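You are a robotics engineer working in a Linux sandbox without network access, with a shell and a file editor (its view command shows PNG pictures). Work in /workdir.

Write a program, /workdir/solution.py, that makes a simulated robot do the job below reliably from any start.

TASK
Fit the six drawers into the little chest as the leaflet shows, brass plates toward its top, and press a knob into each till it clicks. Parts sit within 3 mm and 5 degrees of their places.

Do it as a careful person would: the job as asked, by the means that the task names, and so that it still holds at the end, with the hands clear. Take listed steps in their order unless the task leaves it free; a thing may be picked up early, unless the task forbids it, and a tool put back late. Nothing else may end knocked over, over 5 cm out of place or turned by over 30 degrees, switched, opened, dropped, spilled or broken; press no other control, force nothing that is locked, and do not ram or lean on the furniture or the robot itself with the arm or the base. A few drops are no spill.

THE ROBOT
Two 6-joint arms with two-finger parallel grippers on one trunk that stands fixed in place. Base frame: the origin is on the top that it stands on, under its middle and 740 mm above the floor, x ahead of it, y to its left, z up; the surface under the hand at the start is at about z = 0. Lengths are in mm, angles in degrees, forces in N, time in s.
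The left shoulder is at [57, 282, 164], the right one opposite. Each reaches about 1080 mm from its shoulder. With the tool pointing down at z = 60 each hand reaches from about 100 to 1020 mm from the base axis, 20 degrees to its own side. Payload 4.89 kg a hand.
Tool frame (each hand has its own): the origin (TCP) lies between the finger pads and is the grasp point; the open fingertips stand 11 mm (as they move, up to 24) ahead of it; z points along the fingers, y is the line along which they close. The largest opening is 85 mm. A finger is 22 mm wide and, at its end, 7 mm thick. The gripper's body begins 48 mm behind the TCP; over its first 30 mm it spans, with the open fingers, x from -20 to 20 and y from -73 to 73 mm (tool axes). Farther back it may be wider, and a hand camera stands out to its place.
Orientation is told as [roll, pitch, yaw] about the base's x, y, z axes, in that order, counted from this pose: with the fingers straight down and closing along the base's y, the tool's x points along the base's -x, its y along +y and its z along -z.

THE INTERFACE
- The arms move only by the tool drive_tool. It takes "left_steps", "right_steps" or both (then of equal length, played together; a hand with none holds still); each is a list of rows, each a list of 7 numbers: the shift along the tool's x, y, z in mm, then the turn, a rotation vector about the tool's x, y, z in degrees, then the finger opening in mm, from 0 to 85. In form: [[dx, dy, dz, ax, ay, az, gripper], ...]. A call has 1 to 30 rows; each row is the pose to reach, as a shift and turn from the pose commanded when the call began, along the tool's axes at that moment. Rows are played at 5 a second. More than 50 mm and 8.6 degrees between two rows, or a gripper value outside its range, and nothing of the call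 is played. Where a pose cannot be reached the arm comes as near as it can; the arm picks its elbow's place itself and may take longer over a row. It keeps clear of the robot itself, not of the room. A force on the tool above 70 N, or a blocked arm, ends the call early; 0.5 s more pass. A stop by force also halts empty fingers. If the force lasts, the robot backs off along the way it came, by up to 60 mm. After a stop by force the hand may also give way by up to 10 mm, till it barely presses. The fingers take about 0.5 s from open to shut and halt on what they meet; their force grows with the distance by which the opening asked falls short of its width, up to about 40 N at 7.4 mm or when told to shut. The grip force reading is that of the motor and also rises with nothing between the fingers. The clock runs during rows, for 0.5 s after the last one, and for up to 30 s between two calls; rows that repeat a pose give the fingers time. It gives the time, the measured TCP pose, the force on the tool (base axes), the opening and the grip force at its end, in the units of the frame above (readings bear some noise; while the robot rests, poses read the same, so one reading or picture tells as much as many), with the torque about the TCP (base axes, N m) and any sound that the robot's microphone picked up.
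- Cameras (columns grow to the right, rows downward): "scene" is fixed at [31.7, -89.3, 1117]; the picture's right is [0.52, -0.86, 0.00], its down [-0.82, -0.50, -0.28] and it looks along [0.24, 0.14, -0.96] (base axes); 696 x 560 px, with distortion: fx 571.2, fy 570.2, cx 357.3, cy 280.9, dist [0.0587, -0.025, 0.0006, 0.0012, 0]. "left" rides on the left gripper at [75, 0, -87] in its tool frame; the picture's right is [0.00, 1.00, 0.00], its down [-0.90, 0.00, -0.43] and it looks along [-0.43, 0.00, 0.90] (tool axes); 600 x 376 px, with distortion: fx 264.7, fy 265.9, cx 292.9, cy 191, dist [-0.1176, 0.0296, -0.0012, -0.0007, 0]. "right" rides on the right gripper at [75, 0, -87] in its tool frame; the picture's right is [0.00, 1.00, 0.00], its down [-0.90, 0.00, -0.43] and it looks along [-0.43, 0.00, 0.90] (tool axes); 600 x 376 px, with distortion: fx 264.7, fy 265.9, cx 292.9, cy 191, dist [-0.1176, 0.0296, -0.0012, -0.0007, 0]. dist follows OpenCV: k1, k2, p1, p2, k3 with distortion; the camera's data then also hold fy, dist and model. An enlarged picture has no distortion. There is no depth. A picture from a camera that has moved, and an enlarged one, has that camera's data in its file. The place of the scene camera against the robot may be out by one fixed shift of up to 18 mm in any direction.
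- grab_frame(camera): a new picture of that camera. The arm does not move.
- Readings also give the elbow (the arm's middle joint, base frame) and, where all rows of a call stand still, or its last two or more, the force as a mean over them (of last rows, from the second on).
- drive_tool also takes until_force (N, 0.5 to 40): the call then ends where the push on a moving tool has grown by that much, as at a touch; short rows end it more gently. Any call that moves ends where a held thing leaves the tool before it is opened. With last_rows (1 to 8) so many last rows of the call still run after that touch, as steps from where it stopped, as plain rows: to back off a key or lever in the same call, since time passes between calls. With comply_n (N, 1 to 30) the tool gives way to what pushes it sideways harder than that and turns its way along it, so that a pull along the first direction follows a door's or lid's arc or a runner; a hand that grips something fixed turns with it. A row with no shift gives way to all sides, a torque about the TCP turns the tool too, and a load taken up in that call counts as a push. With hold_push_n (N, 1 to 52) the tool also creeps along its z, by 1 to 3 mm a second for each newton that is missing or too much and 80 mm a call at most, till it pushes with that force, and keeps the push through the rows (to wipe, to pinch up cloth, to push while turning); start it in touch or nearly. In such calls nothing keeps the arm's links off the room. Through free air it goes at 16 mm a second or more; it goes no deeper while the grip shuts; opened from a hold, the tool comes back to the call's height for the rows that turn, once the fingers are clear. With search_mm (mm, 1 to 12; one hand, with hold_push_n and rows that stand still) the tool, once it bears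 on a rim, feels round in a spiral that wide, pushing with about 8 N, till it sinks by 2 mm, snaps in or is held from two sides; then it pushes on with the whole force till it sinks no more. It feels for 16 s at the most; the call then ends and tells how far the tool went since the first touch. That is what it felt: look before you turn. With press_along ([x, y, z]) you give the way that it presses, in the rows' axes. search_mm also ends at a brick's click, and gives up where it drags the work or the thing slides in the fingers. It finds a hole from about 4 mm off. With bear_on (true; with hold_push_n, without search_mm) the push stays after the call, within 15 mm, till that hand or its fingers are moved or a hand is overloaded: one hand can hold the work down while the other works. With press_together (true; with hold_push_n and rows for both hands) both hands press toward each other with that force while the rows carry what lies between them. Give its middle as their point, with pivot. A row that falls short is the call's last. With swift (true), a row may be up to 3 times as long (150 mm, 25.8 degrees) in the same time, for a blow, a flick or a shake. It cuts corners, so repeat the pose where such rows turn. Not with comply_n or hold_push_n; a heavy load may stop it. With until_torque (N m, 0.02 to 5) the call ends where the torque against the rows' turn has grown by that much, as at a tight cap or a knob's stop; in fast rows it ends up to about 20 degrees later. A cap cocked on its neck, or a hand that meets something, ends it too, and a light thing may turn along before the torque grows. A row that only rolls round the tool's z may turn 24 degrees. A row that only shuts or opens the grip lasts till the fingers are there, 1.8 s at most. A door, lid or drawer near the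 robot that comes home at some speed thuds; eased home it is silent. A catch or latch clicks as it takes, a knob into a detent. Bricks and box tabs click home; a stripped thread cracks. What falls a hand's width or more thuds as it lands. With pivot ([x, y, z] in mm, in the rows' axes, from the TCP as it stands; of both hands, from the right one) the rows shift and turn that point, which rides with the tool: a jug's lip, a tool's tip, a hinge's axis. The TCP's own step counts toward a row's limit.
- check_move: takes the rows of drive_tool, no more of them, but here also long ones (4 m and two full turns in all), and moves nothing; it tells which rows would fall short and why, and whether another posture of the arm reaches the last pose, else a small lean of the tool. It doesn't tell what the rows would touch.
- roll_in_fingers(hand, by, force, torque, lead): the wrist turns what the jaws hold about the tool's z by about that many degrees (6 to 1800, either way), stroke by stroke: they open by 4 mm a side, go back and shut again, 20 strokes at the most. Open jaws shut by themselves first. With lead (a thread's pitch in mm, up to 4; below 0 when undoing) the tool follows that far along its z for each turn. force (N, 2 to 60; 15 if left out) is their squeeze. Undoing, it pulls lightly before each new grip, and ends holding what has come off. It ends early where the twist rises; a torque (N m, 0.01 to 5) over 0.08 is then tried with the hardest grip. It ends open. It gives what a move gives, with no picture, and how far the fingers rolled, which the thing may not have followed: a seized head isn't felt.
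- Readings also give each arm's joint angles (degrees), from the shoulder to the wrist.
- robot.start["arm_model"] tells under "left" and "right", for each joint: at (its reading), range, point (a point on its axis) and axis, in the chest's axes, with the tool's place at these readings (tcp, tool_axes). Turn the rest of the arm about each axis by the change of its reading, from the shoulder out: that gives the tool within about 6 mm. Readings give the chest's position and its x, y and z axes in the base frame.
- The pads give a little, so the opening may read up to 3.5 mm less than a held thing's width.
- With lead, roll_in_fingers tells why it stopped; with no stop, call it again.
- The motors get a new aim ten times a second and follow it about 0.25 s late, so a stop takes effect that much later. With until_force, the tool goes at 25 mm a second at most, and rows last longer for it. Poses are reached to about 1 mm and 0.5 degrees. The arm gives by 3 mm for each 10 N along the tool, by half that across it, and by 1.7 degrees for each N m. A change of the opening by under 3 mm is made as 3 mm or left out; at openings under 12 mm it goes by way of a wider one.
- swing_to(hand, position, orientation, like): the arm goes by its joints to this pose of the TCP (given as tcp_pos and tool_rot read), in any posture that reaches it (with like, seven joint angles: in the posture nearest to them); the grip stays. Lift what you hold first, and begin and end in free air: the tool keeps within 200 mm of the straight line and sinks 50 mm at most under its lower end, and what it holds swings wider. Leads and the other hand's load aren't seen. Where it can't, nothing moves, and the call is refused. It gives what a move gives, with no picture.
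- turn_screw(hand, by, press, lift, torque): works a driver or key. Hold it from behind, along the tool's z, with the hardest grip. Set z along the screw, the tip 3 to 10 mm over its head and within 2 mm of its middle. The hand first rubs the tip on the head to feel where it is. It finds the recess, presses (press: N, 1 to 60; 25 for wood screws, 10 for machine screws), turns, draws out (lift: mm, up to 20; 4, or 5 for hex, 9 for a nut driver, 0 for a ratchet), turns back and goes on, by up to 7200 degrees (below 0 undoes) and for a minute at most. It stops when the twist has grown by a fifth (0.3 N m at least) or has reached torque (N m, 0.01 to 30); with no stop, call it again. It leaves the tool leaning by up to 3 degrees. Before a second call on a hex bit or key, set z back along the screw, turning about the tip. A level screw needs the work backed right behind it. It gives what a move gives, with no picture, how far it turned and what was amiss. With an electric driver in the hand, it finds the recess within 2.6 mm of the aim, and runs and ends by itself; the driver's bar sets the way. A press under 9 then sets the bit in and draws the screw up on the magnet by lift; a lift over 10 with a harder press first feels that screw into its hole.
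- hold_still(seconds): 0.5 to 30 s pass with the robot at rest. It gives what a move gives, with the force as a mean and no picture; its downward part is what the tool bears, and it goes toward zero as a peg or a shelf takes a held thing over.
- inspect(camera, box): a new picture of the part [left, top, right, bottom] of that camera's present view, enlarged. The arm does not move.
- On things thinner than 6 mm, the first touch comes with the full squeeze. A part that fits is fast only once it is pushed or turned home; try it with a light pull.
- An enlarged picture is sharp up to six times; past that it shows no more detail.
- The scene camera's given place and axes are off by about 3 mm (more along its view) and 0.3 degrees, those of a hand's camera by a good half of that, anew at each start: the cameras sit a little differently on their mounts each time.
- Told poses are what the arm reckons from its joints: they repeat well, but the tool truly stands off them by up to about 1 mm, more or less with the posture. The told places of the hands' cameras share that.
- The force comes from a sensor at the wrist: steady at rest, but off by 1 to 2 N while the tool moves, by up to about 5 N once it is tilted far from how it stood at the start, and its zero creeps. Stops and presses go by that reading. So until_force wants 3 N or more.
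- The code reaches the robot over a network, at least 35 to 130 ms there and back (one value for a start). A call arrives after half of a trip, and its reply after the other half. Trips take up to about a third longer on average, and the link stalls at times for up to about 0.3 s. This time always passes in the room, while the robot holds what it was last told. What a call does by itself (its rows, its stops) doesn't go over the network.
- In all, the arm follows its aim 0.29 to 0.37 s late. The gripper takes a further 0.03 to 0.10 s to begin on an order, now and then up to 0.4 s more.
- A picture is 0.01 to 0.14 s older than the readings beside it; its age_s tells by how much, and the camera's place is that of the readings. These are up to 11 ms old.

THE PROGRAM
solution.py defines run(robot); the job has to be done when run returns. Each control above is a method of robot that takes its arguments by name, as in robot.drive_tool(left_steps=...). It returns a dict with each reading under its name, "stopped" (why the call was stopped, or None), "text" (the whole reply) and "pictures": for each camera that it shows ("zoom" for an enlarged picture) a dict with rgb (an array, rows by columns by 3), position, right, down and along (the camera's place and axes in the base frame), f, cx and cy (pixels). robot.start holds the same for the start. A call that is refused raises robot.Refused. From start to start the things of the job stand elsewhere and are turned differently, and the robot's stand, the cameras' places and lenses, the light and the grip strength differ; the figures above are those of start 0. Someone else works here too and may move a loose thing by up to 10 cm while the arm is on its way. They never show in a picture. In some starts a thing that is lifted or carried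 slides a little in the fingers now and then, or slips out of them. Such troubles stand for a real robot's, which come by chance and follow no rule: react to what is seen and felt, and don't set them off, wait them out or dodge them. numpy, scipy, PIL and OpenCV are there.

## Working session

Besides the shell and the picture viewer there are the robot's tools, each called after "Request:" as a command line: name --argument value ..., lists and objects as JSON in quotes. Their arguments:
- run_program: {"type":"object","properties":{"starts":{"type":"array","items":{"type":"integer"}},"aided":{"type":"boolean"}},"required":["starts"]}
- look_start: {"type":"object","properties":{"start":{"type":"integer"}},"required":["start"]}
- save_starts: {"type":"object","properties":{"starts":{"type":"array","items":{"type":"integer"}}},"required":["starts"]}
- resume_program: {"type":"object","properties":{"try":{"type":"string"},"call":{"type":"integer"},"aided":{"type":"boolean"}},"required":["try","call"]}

Start 0 reads:
clock: 0.0
left_tcp_pos: [487.3, 277.7, 353.8]
left_tool_rot: [0.0, 0.0, 0.0]
left_ft_force: [0.0, 0.0, 0.0]
left_ft_torque: [0.0, 0.0, 0.0]
left_opening: 85.2
left_grip_force: 0.1
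left_joint angles: [1.1, -8.3, 0.0, 96.7, 88.3, 90.0, 1.1]
left_elbow: [-2.0, 413.9, 585.1]
right_tcp_pos: [532.0, -177.5, 360.0]
right_tool_rot: [0.0, 0.0, 0.0]
right_ft_force: [0.0, 0.0, 0.0]
right_ft_torque: [0.0, 0.0, 0.0]
right_opening: 85.2
right_grip_force: 0.0
right_joint angles: [12.6, 3.0, 0.0, 85.0, 88.0, 90.0, 12.5]
right_elbow: [80.0, -408.0, 587.9]
chest position: [0.2, -0.1, 164.1]
chest axes: [[1.0, 0.0, 0.0], [0.0, 1.0, 0.0], [0.0, 0.0, 1.0]]
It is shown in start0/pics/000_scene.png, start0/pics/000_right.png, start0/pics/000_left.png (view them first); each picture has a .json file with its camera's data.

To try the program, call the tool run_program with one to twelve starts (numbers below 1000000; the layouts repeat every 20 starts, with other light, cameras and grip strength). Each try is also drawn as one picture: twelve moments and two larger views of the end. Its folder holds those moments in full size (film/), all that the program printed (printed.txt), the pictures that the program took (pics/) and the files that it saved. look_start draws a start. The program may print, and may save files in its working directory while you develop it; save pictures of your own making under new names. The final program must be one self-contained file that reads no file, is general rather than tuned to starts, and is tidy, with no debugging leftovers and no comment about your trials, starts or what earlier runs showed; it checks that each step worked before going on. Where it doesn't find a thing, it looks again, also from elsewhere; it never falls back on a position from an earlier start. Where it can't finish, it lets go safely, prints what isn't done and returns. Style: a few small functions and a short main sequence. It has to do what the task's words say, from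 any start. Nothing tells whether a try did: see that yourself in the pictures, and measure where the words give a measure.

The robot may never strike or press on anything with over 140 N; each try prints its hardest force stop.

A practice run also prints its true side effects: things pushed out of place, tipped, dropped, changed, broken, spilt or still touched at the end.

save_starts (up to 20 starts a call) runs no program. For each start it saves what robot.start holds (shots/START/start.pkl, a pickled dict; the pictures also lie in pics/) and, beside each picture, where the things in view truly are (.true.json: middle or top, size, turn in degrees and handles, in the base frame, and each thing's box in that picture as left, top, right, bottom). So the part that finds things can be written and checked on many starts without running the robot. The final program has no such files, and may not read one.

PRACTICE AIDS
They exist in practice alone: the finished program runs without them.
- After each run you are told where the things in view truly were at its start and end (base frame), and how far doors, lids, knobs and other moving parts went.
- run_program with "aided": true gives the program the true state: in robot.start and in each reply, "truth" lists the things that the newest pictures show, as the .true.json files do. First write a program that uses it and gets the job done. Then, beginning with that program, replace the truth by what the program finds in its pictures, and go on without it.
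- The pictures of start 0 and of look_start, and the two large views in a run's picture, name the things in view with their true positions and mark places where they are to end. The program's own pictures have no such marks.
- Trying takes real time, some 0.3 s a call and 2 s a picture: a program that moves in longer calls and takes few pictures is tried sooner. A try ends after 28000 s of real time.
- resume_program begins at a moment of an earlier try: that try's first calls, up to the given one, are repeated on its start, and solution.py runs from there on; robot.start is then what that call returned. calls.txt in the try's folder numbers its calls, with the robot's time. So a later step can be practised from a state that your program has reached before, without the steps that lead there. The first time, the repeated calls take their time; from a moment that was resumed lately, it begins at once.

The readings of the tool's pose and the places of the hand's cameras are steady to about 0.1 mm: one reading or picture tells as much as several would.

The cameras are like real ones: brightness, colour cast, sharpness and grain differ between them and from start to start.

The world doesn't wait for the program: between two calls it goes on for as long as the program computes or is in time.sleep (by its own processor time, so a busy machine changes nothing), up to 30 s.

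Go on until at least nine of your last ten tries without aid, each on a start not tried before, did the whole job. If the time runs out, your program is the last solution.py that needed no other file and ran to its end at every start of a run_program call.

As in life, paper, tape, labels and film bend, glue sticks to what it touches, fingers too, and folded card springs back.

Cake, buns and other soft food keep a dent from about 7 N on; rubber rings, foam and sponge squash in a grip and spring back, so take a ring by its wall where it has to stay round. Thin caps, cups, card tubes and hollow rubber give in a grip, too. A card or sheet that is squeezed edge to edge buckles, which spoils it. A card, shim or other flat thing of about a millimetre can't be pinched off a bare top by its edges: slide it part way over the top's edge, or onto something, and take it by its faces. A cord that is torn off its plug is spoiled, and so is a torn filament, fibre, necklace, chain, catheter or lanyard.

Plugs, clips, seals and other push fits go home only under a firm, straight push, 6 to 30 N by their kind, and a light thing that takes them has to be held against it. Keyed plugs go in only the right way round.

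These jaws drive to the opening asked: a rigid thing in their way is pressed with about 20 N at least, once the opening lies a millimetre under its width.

```bash
cd /workdir; ls -laR . | head -50; cat start0/pics/*.json; nproc; free -g; python3 -c "import cv2, scipy, numpy, sys; print(cv2.__version__, scipy.__version__, numpy.__version__, sys.version)"
```

```text
.:
total 16
drwxr-xr-x  4 agent agent 4096 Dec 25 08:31 .
drwxr-xr-x 22 root  root  4096 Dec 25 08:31 ..
drwxr-xr-x  2 agent agent 4096 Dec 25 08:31 pics
drwxr-xr-x  3 agent agent 4096 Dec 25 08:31 start0

./pics:
total 8
drwxr-xr-x 2 agent agent 4096 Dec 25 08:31 .
drwxr-xr-x 4 agent agent 4096 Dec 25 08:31 ..

./start0:
total 12
drwxr-xr-x 3 agent agent 4096 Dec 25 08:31 .
drwxr-xr-x 4 agent agent 4096 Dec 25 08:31 ..
drwxr-xr-x 2 agent agent 4096 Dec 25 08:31 pics

./start0/pics:
total 1168
drwxr-xr-x 2 agent agent   4096 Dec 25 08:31 .
drwxr-xr-x 3 agent agent   4096 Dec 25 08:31 ..
-rw-r--r-- 1 agent agent    271 Jan  1  1970 000_left.json
-rw-r--r-- 1 agent agent 331859 Jan  1  1970 000_left.png
-rw-r--r-- 1 agent agent    272 Jan  1  1970 000_right.json
-rw-r--r-- 1 agent agent 303113 Jan  1  1970 000_right.png
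-rw-r--r-- 1 agent agent    272 Jan  1  1970 000_scene.json
-rw-r--r-- 1 agent agent 531908 Jan  1  1970 000_scene.png
{"position": [411.8, 277.9, 441.3], "right": [-0.0008, 1.0, 0.0004], "down": [0.9036, 0.0005, 0.4283], "along": [0.4283, 0.0007, -0.9036], "f": 264.7, "cx": 292.9, "cy": 191.0, "fy": 265.9, "dist": [-0.1176, 0.0296, -0.0012, -0.0007, 0], "model": "radial", "age_s": 0.05}{"position": [456.8, -177.7, 448.2], "right": [-0.001, 1.0, 0.0006], "down": [0.9039, 0.0007, 0.4278], "along": [0.4278, 0.0011, -0.9039], "f": 264.7, "cx": 292.9, "cy": 191.0, "fy": 265.9, "dist": [-0.1176, 0.0296, -0.0012, -0.0007, 0], "model": "radial", "age_s": 0.022}{"position": [31.7, -89.3, 1117.0], "right": [0.5158, -0.8567, 0.0], "down": [-0.8229, -0.4955, -0.2781], "along": [0.2382, 0.1434, -0.9606], "f": 571.2, "cx": 357.3, "cy": 280.9, "fy": 570.2, "dist": [0.0587, -0.025, 0.0006, 0.0012, 0], "model": "radial", "age_s": 0.051}2
               total        used        free      shared  buff/cache   available
Mem:               3           0           3           0           0           3
Swap:              0           0           0
4.12.0 1.16.1 2.3.5 3.13.15 (main, Aug  5 2026, 12:25:43) [GCC 15.3.0]
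```

View /workdir/start0/pics/000_scene.png

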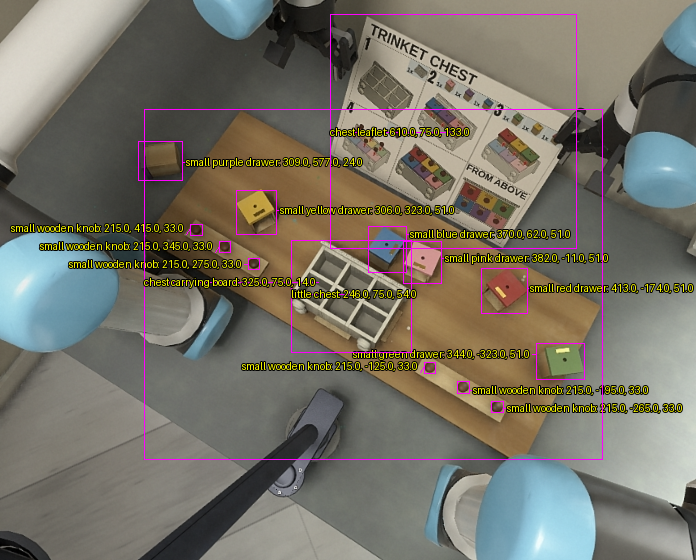

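View /workdir/start0/pics/000_right.png

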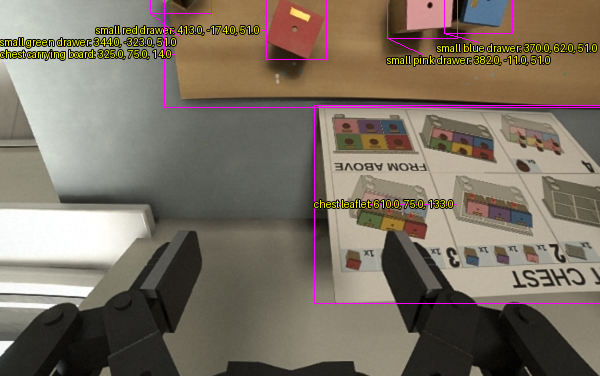

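View /workdir/start0/pics/000_left.png

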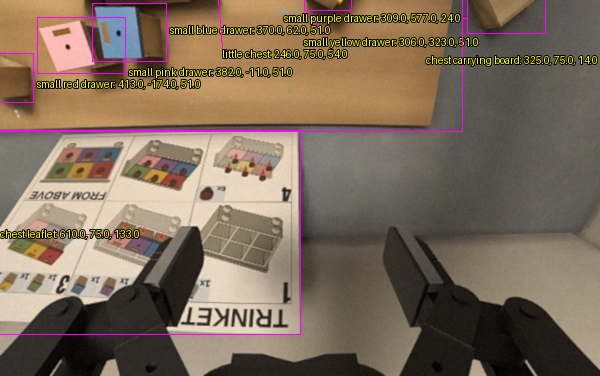

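Request:
save_starts --starts '[0,1,2,3,4,5,6,7,8,9,10,11,12,13,14,15,16,17,18,19]'

```text
shots/0: start.pkl, pics/000_scene.true.json, pics/000_right.true.json, pics/000_left.true.json
shots/1: start.pkl, pics/000_scene.true.json, pics/000_right.true.json, pics/000_left.true.json
shots/2: start.pkl, pics/000_scene.true.json, pics/000_right.true.json, pics/000_left.true.json
shots/3: start.pkl, pics/000_scene.true.json, pics/000_right.true.json, pics/000_left.true.json
shots/4: start.pkl, pics/000_scene.true.json, pics/000_right.true.json, pics/000_left.true.json
shots/5: start.pkl, pics/000_scene.true.json, pics/000_right.true.json, pics/000_left.true.json
shots/6: start.pkl, pics/000_scene.true.json, pics/000_right.true.json, pics/000_left.true.json
shots/7: start.pkl, pics/000_scene.true.json, pics/000_right.true.json, pics/000_left.true.json
shots/8: start.pkl, pics/000_scene.true.json, pics/000_right.true.json, pics/000_left.true.json
shots/9: start.pkl, pics/000_scene.true.json, pics/000_right.true.json, pics/000_left.true.json
shots/10: start.pkl, pics/000_scene.true.json, pics/000_right.true.json, pics/000_left.true.json
shots/11: start.pkl, pics/000_scene.true.json, pics/000_right.true.json, pics/000_left.true.json
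shots/12: start.pkl, pics/000_scene.true.json, pics/000_right.true.json, pics/000_left.true.json
shots/13: start.pkl, pics/000_scene.true.json, pics/000_right.true.json, pics/000_left.true.json
shots/14: start.pkl, pics/000_scene.true.json, pics/000_right.true.json, pics/000_left.true.json
shots/15: start.pkl, pics/000_scene.true.json, pics/000_right.true.json, pics/000_left.true.json
shots/16: start.pkl, pics/000_scene.true.json, pics/000_right.true.json, pics/000_left.true.json
shots/17: start.pkl, pics/000_scene.true.json, pics/000_right.true.json, pics/000_left.true.json
shots/18: start.pkl, pics/000_scene.true.json, pics/000_right.true.json, pics/000_left.true.json
shots/19: start.pkl, pics/000_scene.true.json, pics/000_right.true.json, pics/000_left.true.json
```

```bash
cd /workdir; ls shots/0 shots/0/pics; cat shots/0/pics/000_scene.true.json; echo; python3 -c "
import pickle
d=pickle.load(open('shots/0/start.pkl','rb'))
for k,v in d.items():
    if k=='pictures':
        for c,p in v.items(): print(c,{a:(b if a!='rgb' else b.shape) for a,b in p.items()})
    else: print(k,repr(v))
"
```

```text
shots/0:
pics
start.pkl

shots/0/pics:
000_left.json
000_left.png
000_left.true.json
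000_right.json
000_right.png
000_right.true.json
000_scene.json
000_scene.png
000_scene.true.json
{"time_s": 0.0, "things": [{"name": "small red drawer", "centre": [413.0, -174.0, 51.0], "size": [57.0, 51.0, 72.0], "yaw": 68.0, "tilt": 0, "foot_top_z": [15.0, 87.0], "box": [481, 268, 527, 313]}, {"name": "small yellow drawer", "centre": [306.0, 323.0, 51.0], "size": [57.0, 51.0, 72.0], "yaw": 154.0, "tilt": 0, "foot_top_z": [15.0, 87.0], "box": [236, 190, 276, 234]}, {"name": "small green drawer", "centre": [344.0, -323.0, 51.0], "size": [57.0, 51.0, 72.0], "yaw": -52.0, "tilt": 0, "foot_top_z": [15.0, 87.0], "box": [536, 343, 584, 379]}, {"name": "small blue drawer", "centre": [370.0, 62.0, 51.0], "size": [57.0, 51.0, 72.0], "yaw": 177.0, "tilt": 0, "foot_top_z": [15.0, 87.0], "box": [368, 226, 406, 272]}, {"name": "small purple drawer", "centre": [309.0, 577.0, 24.0], "size": [57.0, 51.0, 72.0], "yaw": 42.0, "tilt": 87, "foot_top_z": [-3.0, 51.0], "box": [138, 141, 182, 180]}, {"name": "small pink drawer", "centre": [382.0, -11.0, 51.0], "size": [57.0, 51.0, 72.0], "yaw": 97.0, "tilt": 0, "foot_top_z": [15.0, 87.0], "box": [403, 241, 441, 283]}, {"name": "small wooden knob", "centre": [215.0, 275.0, 33.0], "size": [20.0, 20.0, 28.0], "yaw": -90.0, "tilt": 0, "foot_top_z": [19.0, 48.0], "box": [248, 258, 259, 269]}, {"name": "small wooden knob", "centre": [215.0, 345.0, 33.0], "size": [20.0, 20.0, 28.0], "yaw": -90.0, "tilt": 0, "foot_top_z": [19.0, 48.0], "box": [219, 241, 230, 252]}, {"name": "small wooden knob", "centre": [215.0, 415.0, 33.0], "size": [20.0, 20.0, 28.0], "yaw": -90.0, "tilt": 0, "foot_top_z": [19.0, 48.0], "box": [190, 224, 202, 235]}, {"name": "small wooden knob", "centre": [215.0, -125.0, 33.0], "size": [20.0, 20.0, 28.0], "yaw": -90.0, "tilt": 0,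 "foot_top_z": [19.0, 48.0], "box": [424, 362, 435, 373]}, {"name": "small wooden knob", "centre": [215.0, -195.0, 33.0], "size": [20.0, 20.0, 28.0], "yaw": -90.0, "tilt": 0, "foot_top_z": [19.0, 48.0], "box": [457, 381, 469, 393]}, {"name": "small wooden knob", "centre": [215.0, -265.0, 33.0], "size": [20.0, 20.0, 28.0], "yaw": -90.0, "tilt": 0, "foot_top_z": [19.0, 48.0], "box": [491, 401, 503, 412]}, {"name": "chest leaflet", "centre": [610.0, 75.0, 133.0], "size": [420.0, 193.0, 265.0], "yaw": -90.0, "tilt": 0, "foot_top_z": [0.0, 265.0], "box": [330, 14, 576, 248]}, {"name": "little chest", "centre": [246.0, 75.0, 54.0], "size": [198.0, 137.0, 77.0], "yaw": -90.0, "tilt": 0, "foot_top_z": [15.0, 92.0], "box": [291, 240, 411, 352]}, {"name": "chest carrying board", "centre": [325.0, 75.0, 14.0], "size": [860.0, 350.0, 27.0], "yaw": -90.0, "tilt": 0, "foot_top_z": [0.0, 27.0], "box": [144, 109, 602, 459]}]}
stopped None
text 'clock: 0.0\nleft_tcp_pos: [487.3, 277.7, 353.8]\nleft_tool_rot: [0.0, 0.0, 0.0]\nleft_ft_force: [0.0, 0.0, 0.0]\nleft_ft_torque: [0.0, 0.0, 0.0]\nleft_opening: 85.2\nleft_grip_force: 0.1\nleft_joint angles: [1.1, -8.3, 0.0, 96.7, 88.3, 90.0, 1.1]\nleft_elbow: [-2.0, 413.9, 585.1]\nright_tcp_pos: [532.0, -177.5, 360.0]\nright_tool_rot: [0.0, 0.0, 0.0]\nright_ft_force: [0.0, 0.0, 0.0]\nright_ft_torque: [0.0, 0.0, 0.0]\nright_opening: 85.2\nright_grip_force: 0.0\nright_joint angles: [12.6, 3.0, 0.0, 85.0, 88.0, 90.0, 12.5]\nright_elbow: [80.0, -408.0, 587.9]\nchest position: [0.2, -0.1, 164.1]\nchest axes: [[1.0, 0.0, 0.0], [0.0, 1.0, 0.0], [0.0, 0.0, 1.0]]'
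clock 0.0
left_tcp_pos [487.3, 277.7, 353.8]
left_tool_rot [0.0, 0.0, 0.0]
left_ft_force [0.0, 0.0, 0.0]
left_ft_torque [0.0, 0.0, 0.0]
left_opening 85.2
left_grip_force 0.1
left_joint angles [1.1, -8.3, 0.0, 96.7, 88.3, 90.0, 1.1]
left_elbow [-2.0, 413.9, 585.1]
right_tcp_pos [532.0, -177.5, 360.0]
right_tool_rot [0.0, 0.0, 0.0]
right_ft_force [0.0, 0.0, 0.0]
right_ft_torque [0.0, 0.0, 0.0]
right_opening 85.2
right_grip_force 0.0
right_joint angles [12.6, 3.0, 0.0, 85.0, 88.0, 90.0, 12.5]
right_elbow [80.0, -408.0, 587.9]
chest position [0.2, -0.1, 164.1]
chest axes [[1.0, 0.0, 0.0], [0.0, 1.0, 0.0], [0.0, 0.0, 1.0]]
scene {'position': array([  31.7,  -89.3, 1117. ]), 'right': array([ 0.5158, -0.8567,  0.    ]), 'down': array([-0.8229, -0.4955, -0.2781]), 'along': array([ 0.2382,  0.1434, -0.9606]), 'f': 571.2, 'cx': 357.3, 'cy': 280.9, 'fy': 570.2, 'dist': array([ 0.0587, -0.025 ,  0.0006,  0.0012,  0.    ]), 'model': 'radial', 'age_s': 0.051, 'rgb': (560, 696, 3)}
right {'position': array([ 456.8, -177.7,  448.2]), 'right': array([-1.e-03,  1.e+00,  6.e-04]), 'down': array([9.039e-01, 7.000e-04, 4.278e-01]), 'along': array([ 0.4278,  0.0011, -0.9039]), 'f': 264.7, 'cx': 292.9, 'cy': 191.0, 'fy': 265.9, 'dist': array([-0.1176,  0.0296, -0.0012, -0.0007,  0.    ]), 'model': 'radial', 'age_s': 0.022, 'rgb': (376, 600, 3)}
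left {'position': array([411.8, 277.9, 441.3]), 'right': array([-8.e-04,  1.e+00,  4.e-04]), 'down': array([9.036e-01, 5.000e-04, 4.283e-01]), 'along': array([ 4.283e-01,  7.000e-04, -9.036e-01]), 'f': 264.7, 'cx': 292.9, 'cy': 191.0, 'fy': 265.9, 'dist': array([-0.1176,  0.0296, -0.0012, -0.0007,  0.    ]), 'model': 'radial', 'age_s': 0.05, 'rgb': (376, 600, 3)}
arm_model {'left': {'at': [1.11, -8.33, 0.0, 96.68, 88.31, 90.0, 1.13], 'range': [[-170.0, 170.0], [-95.0, 112.0], [0.0, 0.0], [2.0, 164.0], [-66.0, 273.0], [-170.0, 170.0], [-175.0, 175.0]], 'point': [[60.0, 420.0, 0.0], [57.3, 282.0, 0.0], [57.3, 282.0, 0.0], [-1.7, 414.2, 420.6], [390.1, 406.6, 431.8], [387.6, 279.6, 431.8], [487.5, 277.7, 331.8]], 'axis': [[0.0, 0.0, -1.0], [0.0195, 0.9998, 0.0], [0.0, 0.0, 0.0], [0.0195, 0.9998, 0.0], [-0.0195, -0.9998, 0.0], [0.9998, -0.0195, -0.0007], [0.0007, -0.0001, 1.0]], 'slides': [False, False, False, False, False, False, False], 'tcp': [487.4, 277.7, 189.7], 'tool_axes': [[-1.0, -0.0003, 0.0007], [-0.0003, 1.0, 0.0001], [-0.0007, 0.0001, -1.0]]}, 'right': {'at': [12.56, 2.98, 0.0, 85.01, 87.96, 89.98, 12.55], 'range': [[-170.0, 170.0], [-95.0, 112.0], [0.0, 0.0], [2.0, 164.0], [-66.0, 273.0], [-170.0, 170.0], [-175.0, 175.0]], 'point': [[60.0, -420.0, 0.0], [30.0, -285.3, 0.0], [30.0, -285.3, 0.0], [80.1, -408.4, 424.5], [462.4, -323.1, 438.2], [434.8, -199.2, 438.2], [532.3, -177.4, 338.1]], 'axis': [[0.0, 0.0, 1.0], [-0.2175, 0.9761, 0.0], [0.0, 0.0, 0.0], [-0.2175, 0.9761, 0.0], [0.2175, -0.9761, 0.0], [-0.9761, -0.2175, 0.0007], [-0.0007, 0.0002, -1.0]], 'slides': [False, False, False, False, False, False, False], 'tcp': [532.2, -177.4, 196.1], 'tool_axes': [[-1.0, -0.0002, 0.0007], [-0.0002, 1.0, 0.0002], [-0.0007, 0.0002, -1.0]]}}
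```

```bash
cd /workdir; python3 -c "
from PIL import Image
for g in range(5):
    im=Image.new('RGB',(696*2,560*2))
    for i in range(4):
        im.paste(Image.open(f'shots/{g*4+i}/pics/000_scene.png'),((i%2)*696,(i//2)*560))
    im.save(f'/tmp/sheet{g}.png')
"
```

```text
(no output)
```

View /tmp/sheet0.png

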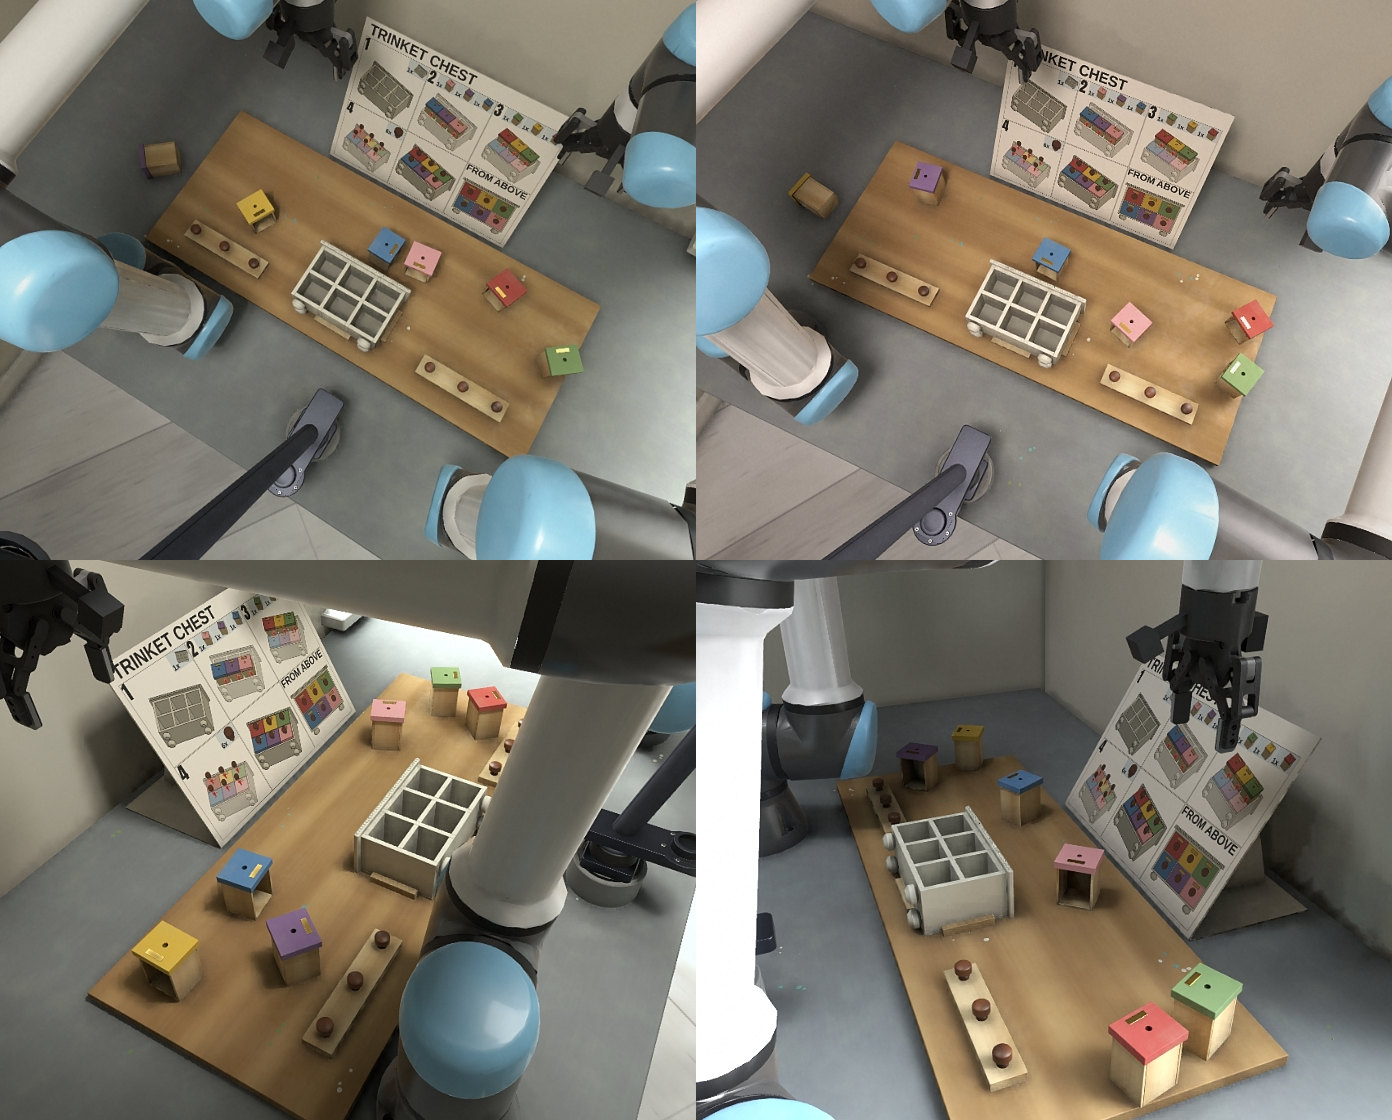

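View /tmp/sheet1.png

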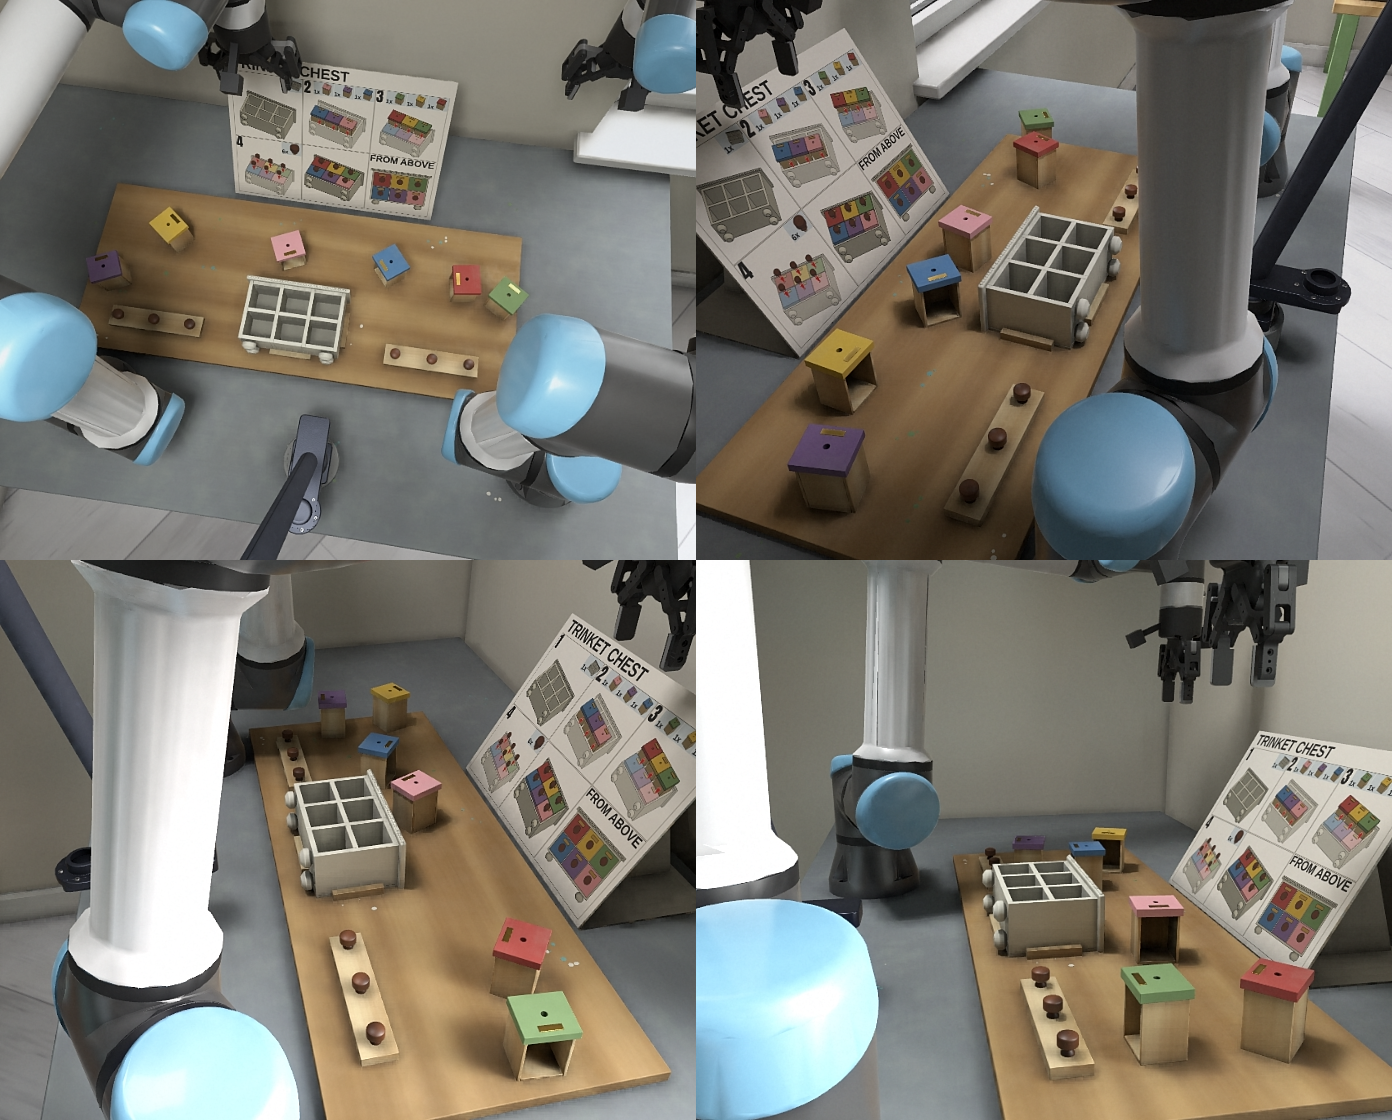

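```bash
cd /workdir; python3 -c "
import json,pickle
for s in range(20):
    t=json.load(open(f'shots/{s}/pics/000_scene.true.json'))['things']
    d=pickle.load(open(f'shots/{s}/start.pkl','rb'))
    print('---',s,d['left_tcp_pos'],d['right_tcp_pos'],d['pictures']['scene']['position'],d['chest position'])
    kn=[]
    for x in t:
        if 'knob' in x['name']: kn.append((int(x['centre'][0]),int(x['centre'][1]),int(x['centre'][2]),x['tilt']))
        else: print('  ',x['name'].replace('small ','')[:14],[int(v) for v in x['centre']],[int(v) for v in x['size']],x['yaw'],x['tilt'])
    print('  ',kn)
"
```

```text
--- 0 [487.3, 277.7, 353.8] [532.0, -177.5, 360.0] [  31.7  -89.3 1117. ] [0.2, -0.1, 164.1]
   red drawer [413, -174, 51] [57, 51, 72] 68.0 0
   yellow drawer [306, 323, 51] [57, 51, 72] 154.0 0
   green drawer [344, -323, 51] [57, 51, 72] -52.0 0
   blue drawer [370, 62, 51] [57, 51, 72] 177.0 0
   purple drawer [309, 577, 24] [57, 51, 72] 42.0 87
   pink drawer [382, -11, 51] [57, 51, 72] 97.0 0
   chest leaflet [610, 75, 133] [420, 193, 265] -90.0 0
   little chest [246, 75, 54] [198, 137, 77] -90.0 0
   chest carrying [325, 75, 14] [860, 350, 27] -90.0 0
   [(215, 275, 33, 0), (215, 345, 33, 0), (215, 415, 33, 0), (215, -125, 33, 0), (215, -195, 33, 0), (215, -265, 33, 0)]
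--- 1 [572.7, 185.7, 363.6] [537.9, -331.1, 317.6] [  34.4 -150.5 1115.7] [0.1, -0.1, 163.9]
   red drawer [458, -362, 51] [57, 51, 72] 52.0 0
   yellow drawer [356, 532, 24] [57, 51, 72] -9.0 87
   green drawer [354, -377, 51] [57, 51, 72] -17.0 0
   blue drawer [421, 24, 51] [57, 51, 72] 86.0 0
   purple drawer [469, 321, 51] [57, 51, 72] 9.0 0
   pink drawer [361, -164, 51] [57, 51, 72] 70.0 0
   chest leaflet [660, 25, 133] [420, 193, 265] -90.0 0
   chest carrying [375, 25, 14] [860, 350, 27] -90.0 0
   little chest [296, 25, 54] [198, 137, 77] -90.0 0
   [(265, 225, 33, 0), (265, 295, 33, 0), (265, 365, 33, 0), (265, -175, 33, 0), (265, -245, 33, 0), (265, -315, 33, 0)]
--- 2 [512.3, 383.9, 367.3] [550.4, -107.6, 312.1] [ -3.2 736.7 716.3] [-0.2, 0.0, 163.9]
   red drawer [283, -244, 51] [57, 51, 72] 133.0 0
   yellow drawer [417, 438, 51] [57, 51, 72] -2.0 0
   green drawer [374, -274, 51] [57, 51, 72] 118.0 0
   blue drawer [410, 293, 51] [57, 51, 72] 96.0 0
   purple drawer [298, 348, 51] [57, 51, 72] 143.0 0
   pink drawer [416, -128, 51] [57, 51, 72] -157.0 0
   chest leaflet [615, 11, 133] [420, 193, 265] -90.0 0
   chest carrying [325, 75, 14] [860, 350, 27] -90.0 0
   little chest [246, 75, 54] [198, 137, 77] -90.0 0
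   [(215, 275, 33, 0), (215, 345, 33, 0), (215, 415, 33, 0), (215, -125, 33, 0), (215, -195, 33, 0), (215, -265, 33, 0)]
--- 3 [339.5, 862.3, 353.3] [555.4, -76.5, 296.5] [ 121.6 -695.5  580.2] [-0.0, 0.2, 163.9]
   red drawer [392, -279, 51] [57, 51, 72] 14.0 0
   yellow drawer [454, 536, 51] [57, 51, 72] 61.0 0
   green drawer [477, -250, 51] [57, 51, 72] 27.0 0
   blue drawer [472, 294, 51] [57, 51, 72] 27.0 0
   purple drawer [343, 481, 51] [57, 51, 72] 139.0 0
   pink drawer [462, 35, 51] [57, 51, 72] 140.0 0
   chest leaflet [663, 120, 133] [420, 193, 265] -91.0 0
   chest carrying [375, 125, 14] [860, 350, 27] -90.0 0
   little chest [296, 125, 54] [198, 137, 77] -90.0 0
   [(265, 325, 33, 0), (265, 395, 33, 0), (265, 465, 33, 0), (265, -75, 33, 0), (265, -145, 33, 0), (265, -215, 33, 0)]
--- 4 [540.1, 154.0, 377.3] [584.6, -370.1, 385.8] [ -12.7  -84.7 1148.4] [0.1, -0.1, 164.1]
   red drawer [368, -240, 51] [57, 51, 72] 8.0 0
   yellow drawer [395, 347, 51] [57, 51, 72] -128.0 0
   green drawer [348, -320, 51] [57, 51, 72] -124.0 0
   blue drawer [382, -93, 51] [57, 51, 72] 39.0 0
   purple drawer [293, 447, 51] [57, 51, 72] -64.0 0
   pink drawer [386, 109, 51] [57, 51, 72] 115.0 0
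   chest leaflet [613, 45, 133] [420, 193, 265] -90.0 0
   chest carrying [325, 75, 14] [860, 350, 27] -90.0 0
   little chest [246, 75, 54] [198, 137, 77] -90.0 0
   [(215, 275, 33, 0), (215, 345, 33, 0), (215, 415, 33, 0), (215, -125, 33, 0), (215, -195, 33, 0), (215, -265, 33, 0)]
--- 5 [541.2, 146.8, 331.6] [583.9, -302.4, 387.3] [ -9.8 762.1 653.7] [0.0, -0.1, 164.0]
   red drawer [386, -264, 51] [57, 51, 72] 158.0 0
   yellow drawer [413, 276, 51] [57, 51, 72] 86.0 0
   green drawer [420, -353, 51] [57, 51, 72] 124.0 0
   blue drawer [383, 108, 51] [57, 51, 72] 45.0 0
   purple drawer [349, 396, 51] [57, 51, 72] -168.0 0
   pink drawer [396, -14, 51] [57, 51, 72] 167.0 0
   chest leaflet [610, 25, 133] [420, 193, 265] -90.0 0
   chest carrying [325, 25, 14] [860, 350, 27] -90.0 0
   little chest [246, 25, 54] [198, 137, 77] -90.0 0
   [(215, 225, 33, 0), (215, 295, 33, 0), (215, 365, 33, 0), (215, -175, 33, 0), (215, -245, 33, 0)]
--- 6 [252.3, 745.2, 349.9] [556.7, -67.3, 349.5] [ 102.1 -710.4  614.8] [-0.1, 0.1, 164.0]
   red drawer [392, -215, 51] [57, 51, 72] 53.0 0
   yellow drawer [418, 458, 51] [57, 51, 72] -69.0 0
   green drawer [370, -314, 51] [57, 51, 72] 175.0 0
   blue drawer [348, 263, 51] [57, 51, 72] -125.0 0
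   purple drawer [306, 455, 51] [57, 51, 72] 82.0 0
   pink drawer [372, 128, 51] [57, 51, 72] 26.0 0
   chest leaflet [610, 75, 133] [420, 193, 265] -90.0 0
   chest carrying [325, 75, 14] [860, 350, 27] -90.0 0
   little chest [246, 75, 54] [198, 137, 77] -90.0 0
   [(215, 275, 33, 0), (215, 345, 33, 0), (215, 415, 33, 0), (215, -125, 33, 0), (215, -195, 33, 0), (215, -265, 33, 0)]
--- 7 [606.9, 446.5, 320.2] [464.7, -95.7, 357.1] [ 149.3 -753.7  356. ] [-0.0, 0.0, 163.9]
   red drawer [464, -214, 51] [57, 51, 72] 45.0 0
   yellow drawer [472, 395, 51] [57, 51, 72] 158.0 0
   green drawer [351, -202, 51] [57, 51, 72] 91.0 0
   blue drawer [406, 297, 51] [57, 51, 72] 86.0 0
   purple drawer [320, 355, 51] [57, 51, 72] 77.0 0
   pink drawer [422, 4, 51] [57, 51, 72] 173.0 0
   chest leaflet [660, 125, 133] [420, 193, 265] -90.0 0
   little chest [296, 125, 54] [198, 137, 77] -90.0 0
   chest carrying [375, 125, 14] [860, 350, 27] -90.0 0
   [(265, 395, 33, 0), (265, 465, 33, 0), (265, -75, 33, 0), (265, -145, 33, 0), (265, -215, 33, 0)]
--- 8 [605.0, 205.2, 338.4] [535.8, -286.4, 315.0] [  22.   -76.  1074.1] [0.1, 0.2, 164.0]
   red drawer [268, -281, 51] [57, 51, 72] 84.0 0
   yellow drawer [420, 279, 51] [57, 51, 72] 32.0 0
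   green drawer [326, -401, 51] [57, 51, 72] -46.0 0
   blue drawer [370, 176, 51] [57, 51, 72] -175.0 0
   purple drawer [362, 420, 51] [57, 51, 72] 172.0 0
   pink drawer [413, 71, 51] [57, 51, 72] 161.0 0
   chest leaflet [610, 25, 133] [420, 193, 265] -90.0 0
   [(215, 225, 33, 0), (215, 295, 33, 0), (215, 365, 33, 0), (215, -175, 33, 0), (215, -245, 33, 0), (215, -315, 33, 0)]
--- 9 [533.2, 174.4, 350.6] [549.6, -348.0, 335.5] [ -8.5 742.8 671.7] [-0.0, 0.2, 164.2]
   red drawer [340, -277, 51] [57, 51, 72] -176.0 0
   yellow drawer [345, 275, 51] [57, 51, 72] -66.0 0
   green drawer [366, -360, 51] [57, 51, 72] -137.0 0
   blue drawer [472, -49, 51] [57, 51, 72] -31.0 0
   purple drawer [370, 413, 51] [57, 51, 72] -97.0 0
   pink drawer [475, -193, 51] [57, 51, 72] -36.0 0
   chest leaflet [660, 25, 133] [420, 193, 265] -90.0 0
   little chest [296, 25, 54] [198, 137, 77] -90.0 0
   chest carrying [375, 25, 14] [860, 350, 27] -90.0 0
   [(265, 225, 33, 0), (265, 295, 33, 0), (265, 365, 33, 0), (265, -175, 33, 0), (265, -245, 33, 0), (265, -315, 33, 0)]
--- 10 [556.5, 70.8, 352.5] [624.8, -432.4, 288.9] [  26.5   40.6 1116.2] [0.2, 0.1, 164.0]
   red drawer [350, -399, 51] [57, 51, 72] 30.0 0
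   yellow drawer [350, 219, 51] [57, 51, 72] 1.0 0
   green drawer [440, -410, 51] [57, 51, 72] 13.0 0
   blue drawer [465, 176, 51] [57, 51, 72] -69.0 0
   purple drawer [407, 361, 51] [57, 51, 72] -122.0 0
   pink drawer [442, -185, 51] [57, 51, 72] 69.0 0
   chest leaflet [664, -5, 133] [420, 193, 265] -89.0 0
   chest carrying [375, -25, 14] [860, 350, 27] -90.0 0
   little chest [296, -25, 54] [198, 137, 77] -90.0 0
   [(265, 175, 33, 0), (265, 245, 33, 0), (265, 315, 33, 0), (265, -225, 33, 0), (265, -295, 33, 0), (265, -365, 33, 0)]
--- 11 [601.8, 257.7, 328.1] [603.0, -231.2, 353.8] [ 83.2 680.6 675.9] [-0.0, 0.2, 164.0]
   red drawer [374, -259, 51] [57, 51, 72] -127.0 0
   yellow drawer [458, 336, 51] [57, 51, 72] 10.0 0
   green drawer [403, -370, 51] [57, 51, 72] -134.0 0
   blue drawer [478, 87, 51] [57, 51, 72] 116.0 0
   purple drawer [374, 272, 51] [57, 51, 72] 109.0 0
   pink drawer [430, -135, 51] [57, 51, 72] -9.0 0
   chest leaflet [660, 25, 133] [420, 193, 265] -90.0 0
   [(265, 225, 33, 0), (265, 295, 33, 0), (265, 365, 33, 0), (265, -175, 33, 0), (265, -245, 33, 0), (265, -315, 33, 0)]
--- 12 [537.6, 160.2, 350.2] [573.6, -266.5, 357.8] [ 105.5   57.  1143.5] [-0.1, -0.0, 163.9]
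   red drawer [439, -255, 51] [57, 51, 72] -21.0 0
   yellow drawer [335, 525, 24] [57, 51, 72] -135.0 87
   green drawer [421, -347, 51] [57, 51, 72] -28.0 0
   blue drawer [435, 84, 51] [57, 51, 72] -141.0 0
   purple drawer [430, 288, 51] [57, 51, 72] -149.0 0
   pink drawer [351, -126, 51] [57, 51, 72] -149.0 0
   chest leaflet [660, 25, 133] [420, 193, 265] -90.0 0
   little chest [296, 25, 54] [198, 137, 77] -90.0 0
   chest carrying [375, 25, 14] [860, 350, 27] -90.0 0
   [(265, 225, 33, 0), (265, 295, 33, 0), (265, 365, 33, 0), (265, -175, 33, 0), (265, -245, 33, 0), (265, -315, 33, 0)]
--- 13 [467.4, 310.3, 370.1] [466.7, -86.3, 346.8] [  24.5   16.3 1103. ] [0.1, 0.1, 163.9]
   red drawer [413, -228, 51] [57, 51, 72] -45.0 0
   yellow drawer [308, 361, 51] [57, 51, 72] -13.0 0
   green drawer [328, -326, 51] [57, 51, 72] 108.0 0
   blue drawer [383, 248, 51] [57, 51, 72] 178.0 0
   purple drawer [264, 498, 51] [57, 51, 72] 132.0 0
   pink drawer [406, 152, 51] [57, 51, 72] 130.0 0
   chest leaflet [610, 75, 133] [420, 193, 265] -90.0 0
   little chest [246, 75, 54] [198, 137, 77] -90.0 0
   chest carrying [325, 75, 14] [860, 350, 27] -90.0 0
   [(215, 275, 33, 0), (215, 345, 33, 0), (215, 415, 33, 0), (215, -125, 33, 0), (215, -195, 33, 0), (215, -265, 33, 0)]
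--- 14 [548.3, 117.2, 300.6] [620.2, -356.9, 326.7] [  67.7  -54.1 1121.7] [0.0, -0.0, 164.0]
   red drawer [411, -211, 51] [57, 51, 72] 26.0 0
   yellow drawer [446, 311, 51] [57, 51, 72] 172.0 0
   green drawer [473, -321, 51] [57, 51, 72] -42.0 0
   blue drawer [431, -76, 51] [57, 51, 72] 39.0 0
   purple drawer [412, 407, 51] [57, 51, 72] -157.0 0
   pink drawer [472, 159, 51] [57, 51, 72] -126.0 0
   chest leaflet [661, 58, 133] [420, 193, 265] -90.0 0
   chest carrying [375, 25, 14] [860, 350, 27] -90.0 0
   little chest [296, 25, 54] [198, 137, 77] -90.0 0
   [(265, 225, 33, 0), (265, 295, 33, 0), (265, 365, 33, 0), (265, -175, 33, 0), (265, -245, 33, 0), (265, -315, 33, 0)]
--- 15 [557.2, 250.9, 319.3] [494.7, -263.8, 384.9] [  25.1 -732.4  682.5] [0.1, 0.2, 164.1]
   red drawer [384, -253, 51] [57, 51, 72] 57.0 0
   yellow drawer [300, 301, 51] [57, 51, 72] 82.0 0
   green drawer [355, -390, 51] [57, 51, 72] -34.0 0
   blue drawer [383, 128, 51] [57, 51, 72] 78.0 0
   purple drawer [346, 443, 51] [57, 51, 72] -80.0 0
   pink drawer [368, -28, 51] [57, 51, 72] -174.0 0
   chest leaflet [612, 7, 133] [420, 193, 265] -90.0 0
   [(215, 225, 33, 0), (215, 295, 33, 0), (215, 365, 33, 0), (215, -175, 33, 0), (215, -245, 33, 0), (215, -315, 33, 0)]
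--- 16 [472.2, 48.8, 388.8] [523.1, -459.5, 345.0] [  95.6   58.9 1136.7] [0.1, 0.0, 164.1]
   red drawer [353, -337, 51] [57, 51, 72] -179.0 0
   yellow drawer [453, 323, 51] [57, 51, 72] 164.0 0
   green drawer [469, -317, 51] [57, 51, 72] -121.0 0
   blue drawer [404, -62, 51] [57, 51, 72] 94.0 0
   purple drawer [326, 388, 51] [57, 51, 72] 10.0 0
   pink drawer [464, -191, 51] [57, 51, 72] -70.0 0
   chest leaflet [667, -10, 133] [420, 193, 265] -90.0 0
   little chest [296, -25, 54] [198, 137, 77] -90.0 0
   chest carrying [375, -25, 14] [860, 350, 27] -90.0 0
   [(265, 175, 33, 0), (265, 245, 33, 0), (265, 315, 33, 0), (265, -225, 33, 0), (265, -295, 33, 0), (265, -365, 33, 0)]
--- 17 [540.1, 152.3, 344.2] [601.1, -307.7, 296.2] [  56.2   24.1 1108.8] [-0.0, 0.0, 163.9]
   red drawer [333, -362, 51] [57, 51, 72] 136.0 0
   yellow drawer [480, 213, 51] [57, 51, 72] -88.0 0
   green drawer [375, -511, 24] [57, 51, 72] -5.0 87
   blue drawer [385, 167, 51] [57, 51, 72] 40.0 0
   purple drawer [398, 361, 51] [57, 51, 72] 6.0 0
   pink drawer [450, -171, 51] [57, 51, 72] -10.0 0
   chest leaflet [660, -25, 133] [420, 193, 265] -90.0 0
   little chest [296, -25, 54] [198, 137, 77] -90.0 0
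   chest carrying [375, -25, 14] [860, 350, 27] -90.0 0
   [(265, 175, 33, 0), (265, 245, 33, 0), (265, 315, 33, 0), (265, -225, 33, 0), (265, -295, 33, 0), (265, -365, 33, 0)]
--- 18 [601.5, 141.1, 283.8] [579.1, -348.1, 375.6] [  73.7  -29.4 1088.3] [-0.1, -0.0, 164.2]
   red drawer [296, -376, 51] [57, 51, 72] 44.0 0
   yellow drawer [414, 326, 51] [57, 51, 72] 177.0 0
   green drawer [417, -347, 51] [57, 51, 72] 17.0 0
   blue drawer [371, 176, 51] [57, 51, 72] -133.0 0
   purple drawer [295, 322, 51] [57, 51, 72] -113.0 0
   pink drawer [417, -48, 51] [57, 51, 72] -57.0 0
   chest leaflet [610, -25, 133] [420, 193, 265] -90.0 0
   chest carrying [325, -25, 14] [860, 350, 27] -90.0 0
   little chest [246, -25, 54] [198, 137, 77] -90.0 0
   [(215, 175, 33, 0), (215, 245, 33, 0), (215, 315, 33, 0), (215, -225, 33, 0), (215, -295, 33, 0), (215, -365, 33, 0)]
--- 19 [550.6, 364.3, 310.2] [580.4, -135.0, 323.0] [-91.3   8.6 826.4] [-0.1, 0.0, 163.9]
   red drawer [290, -303, 51] [57, 51, 72] -112.0 0
   yellow drawer [306, 450, 51] [57, 51, 72] 171.0 0
   green drawer [412, -214, 51] [57, 51, 72] 125.0 0
   blue drawer [379, 257, 51] [57, 51, 72] 3.0 0
   purple drawer [413, 399, 51] [57, 51, 72] -176.0 0
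   pink drawer [331, -120, 51] [57, 51, 72] -48.0 0
   chest leaflet [610, 75, 133] [420, 193, 265] -90.0 0
   [(215, 275, 33, 0), (215, 345, 33, 0), (215, -125, 33, 0), (215, -195, 33, 0), (215, -265, 33, 0)]
```

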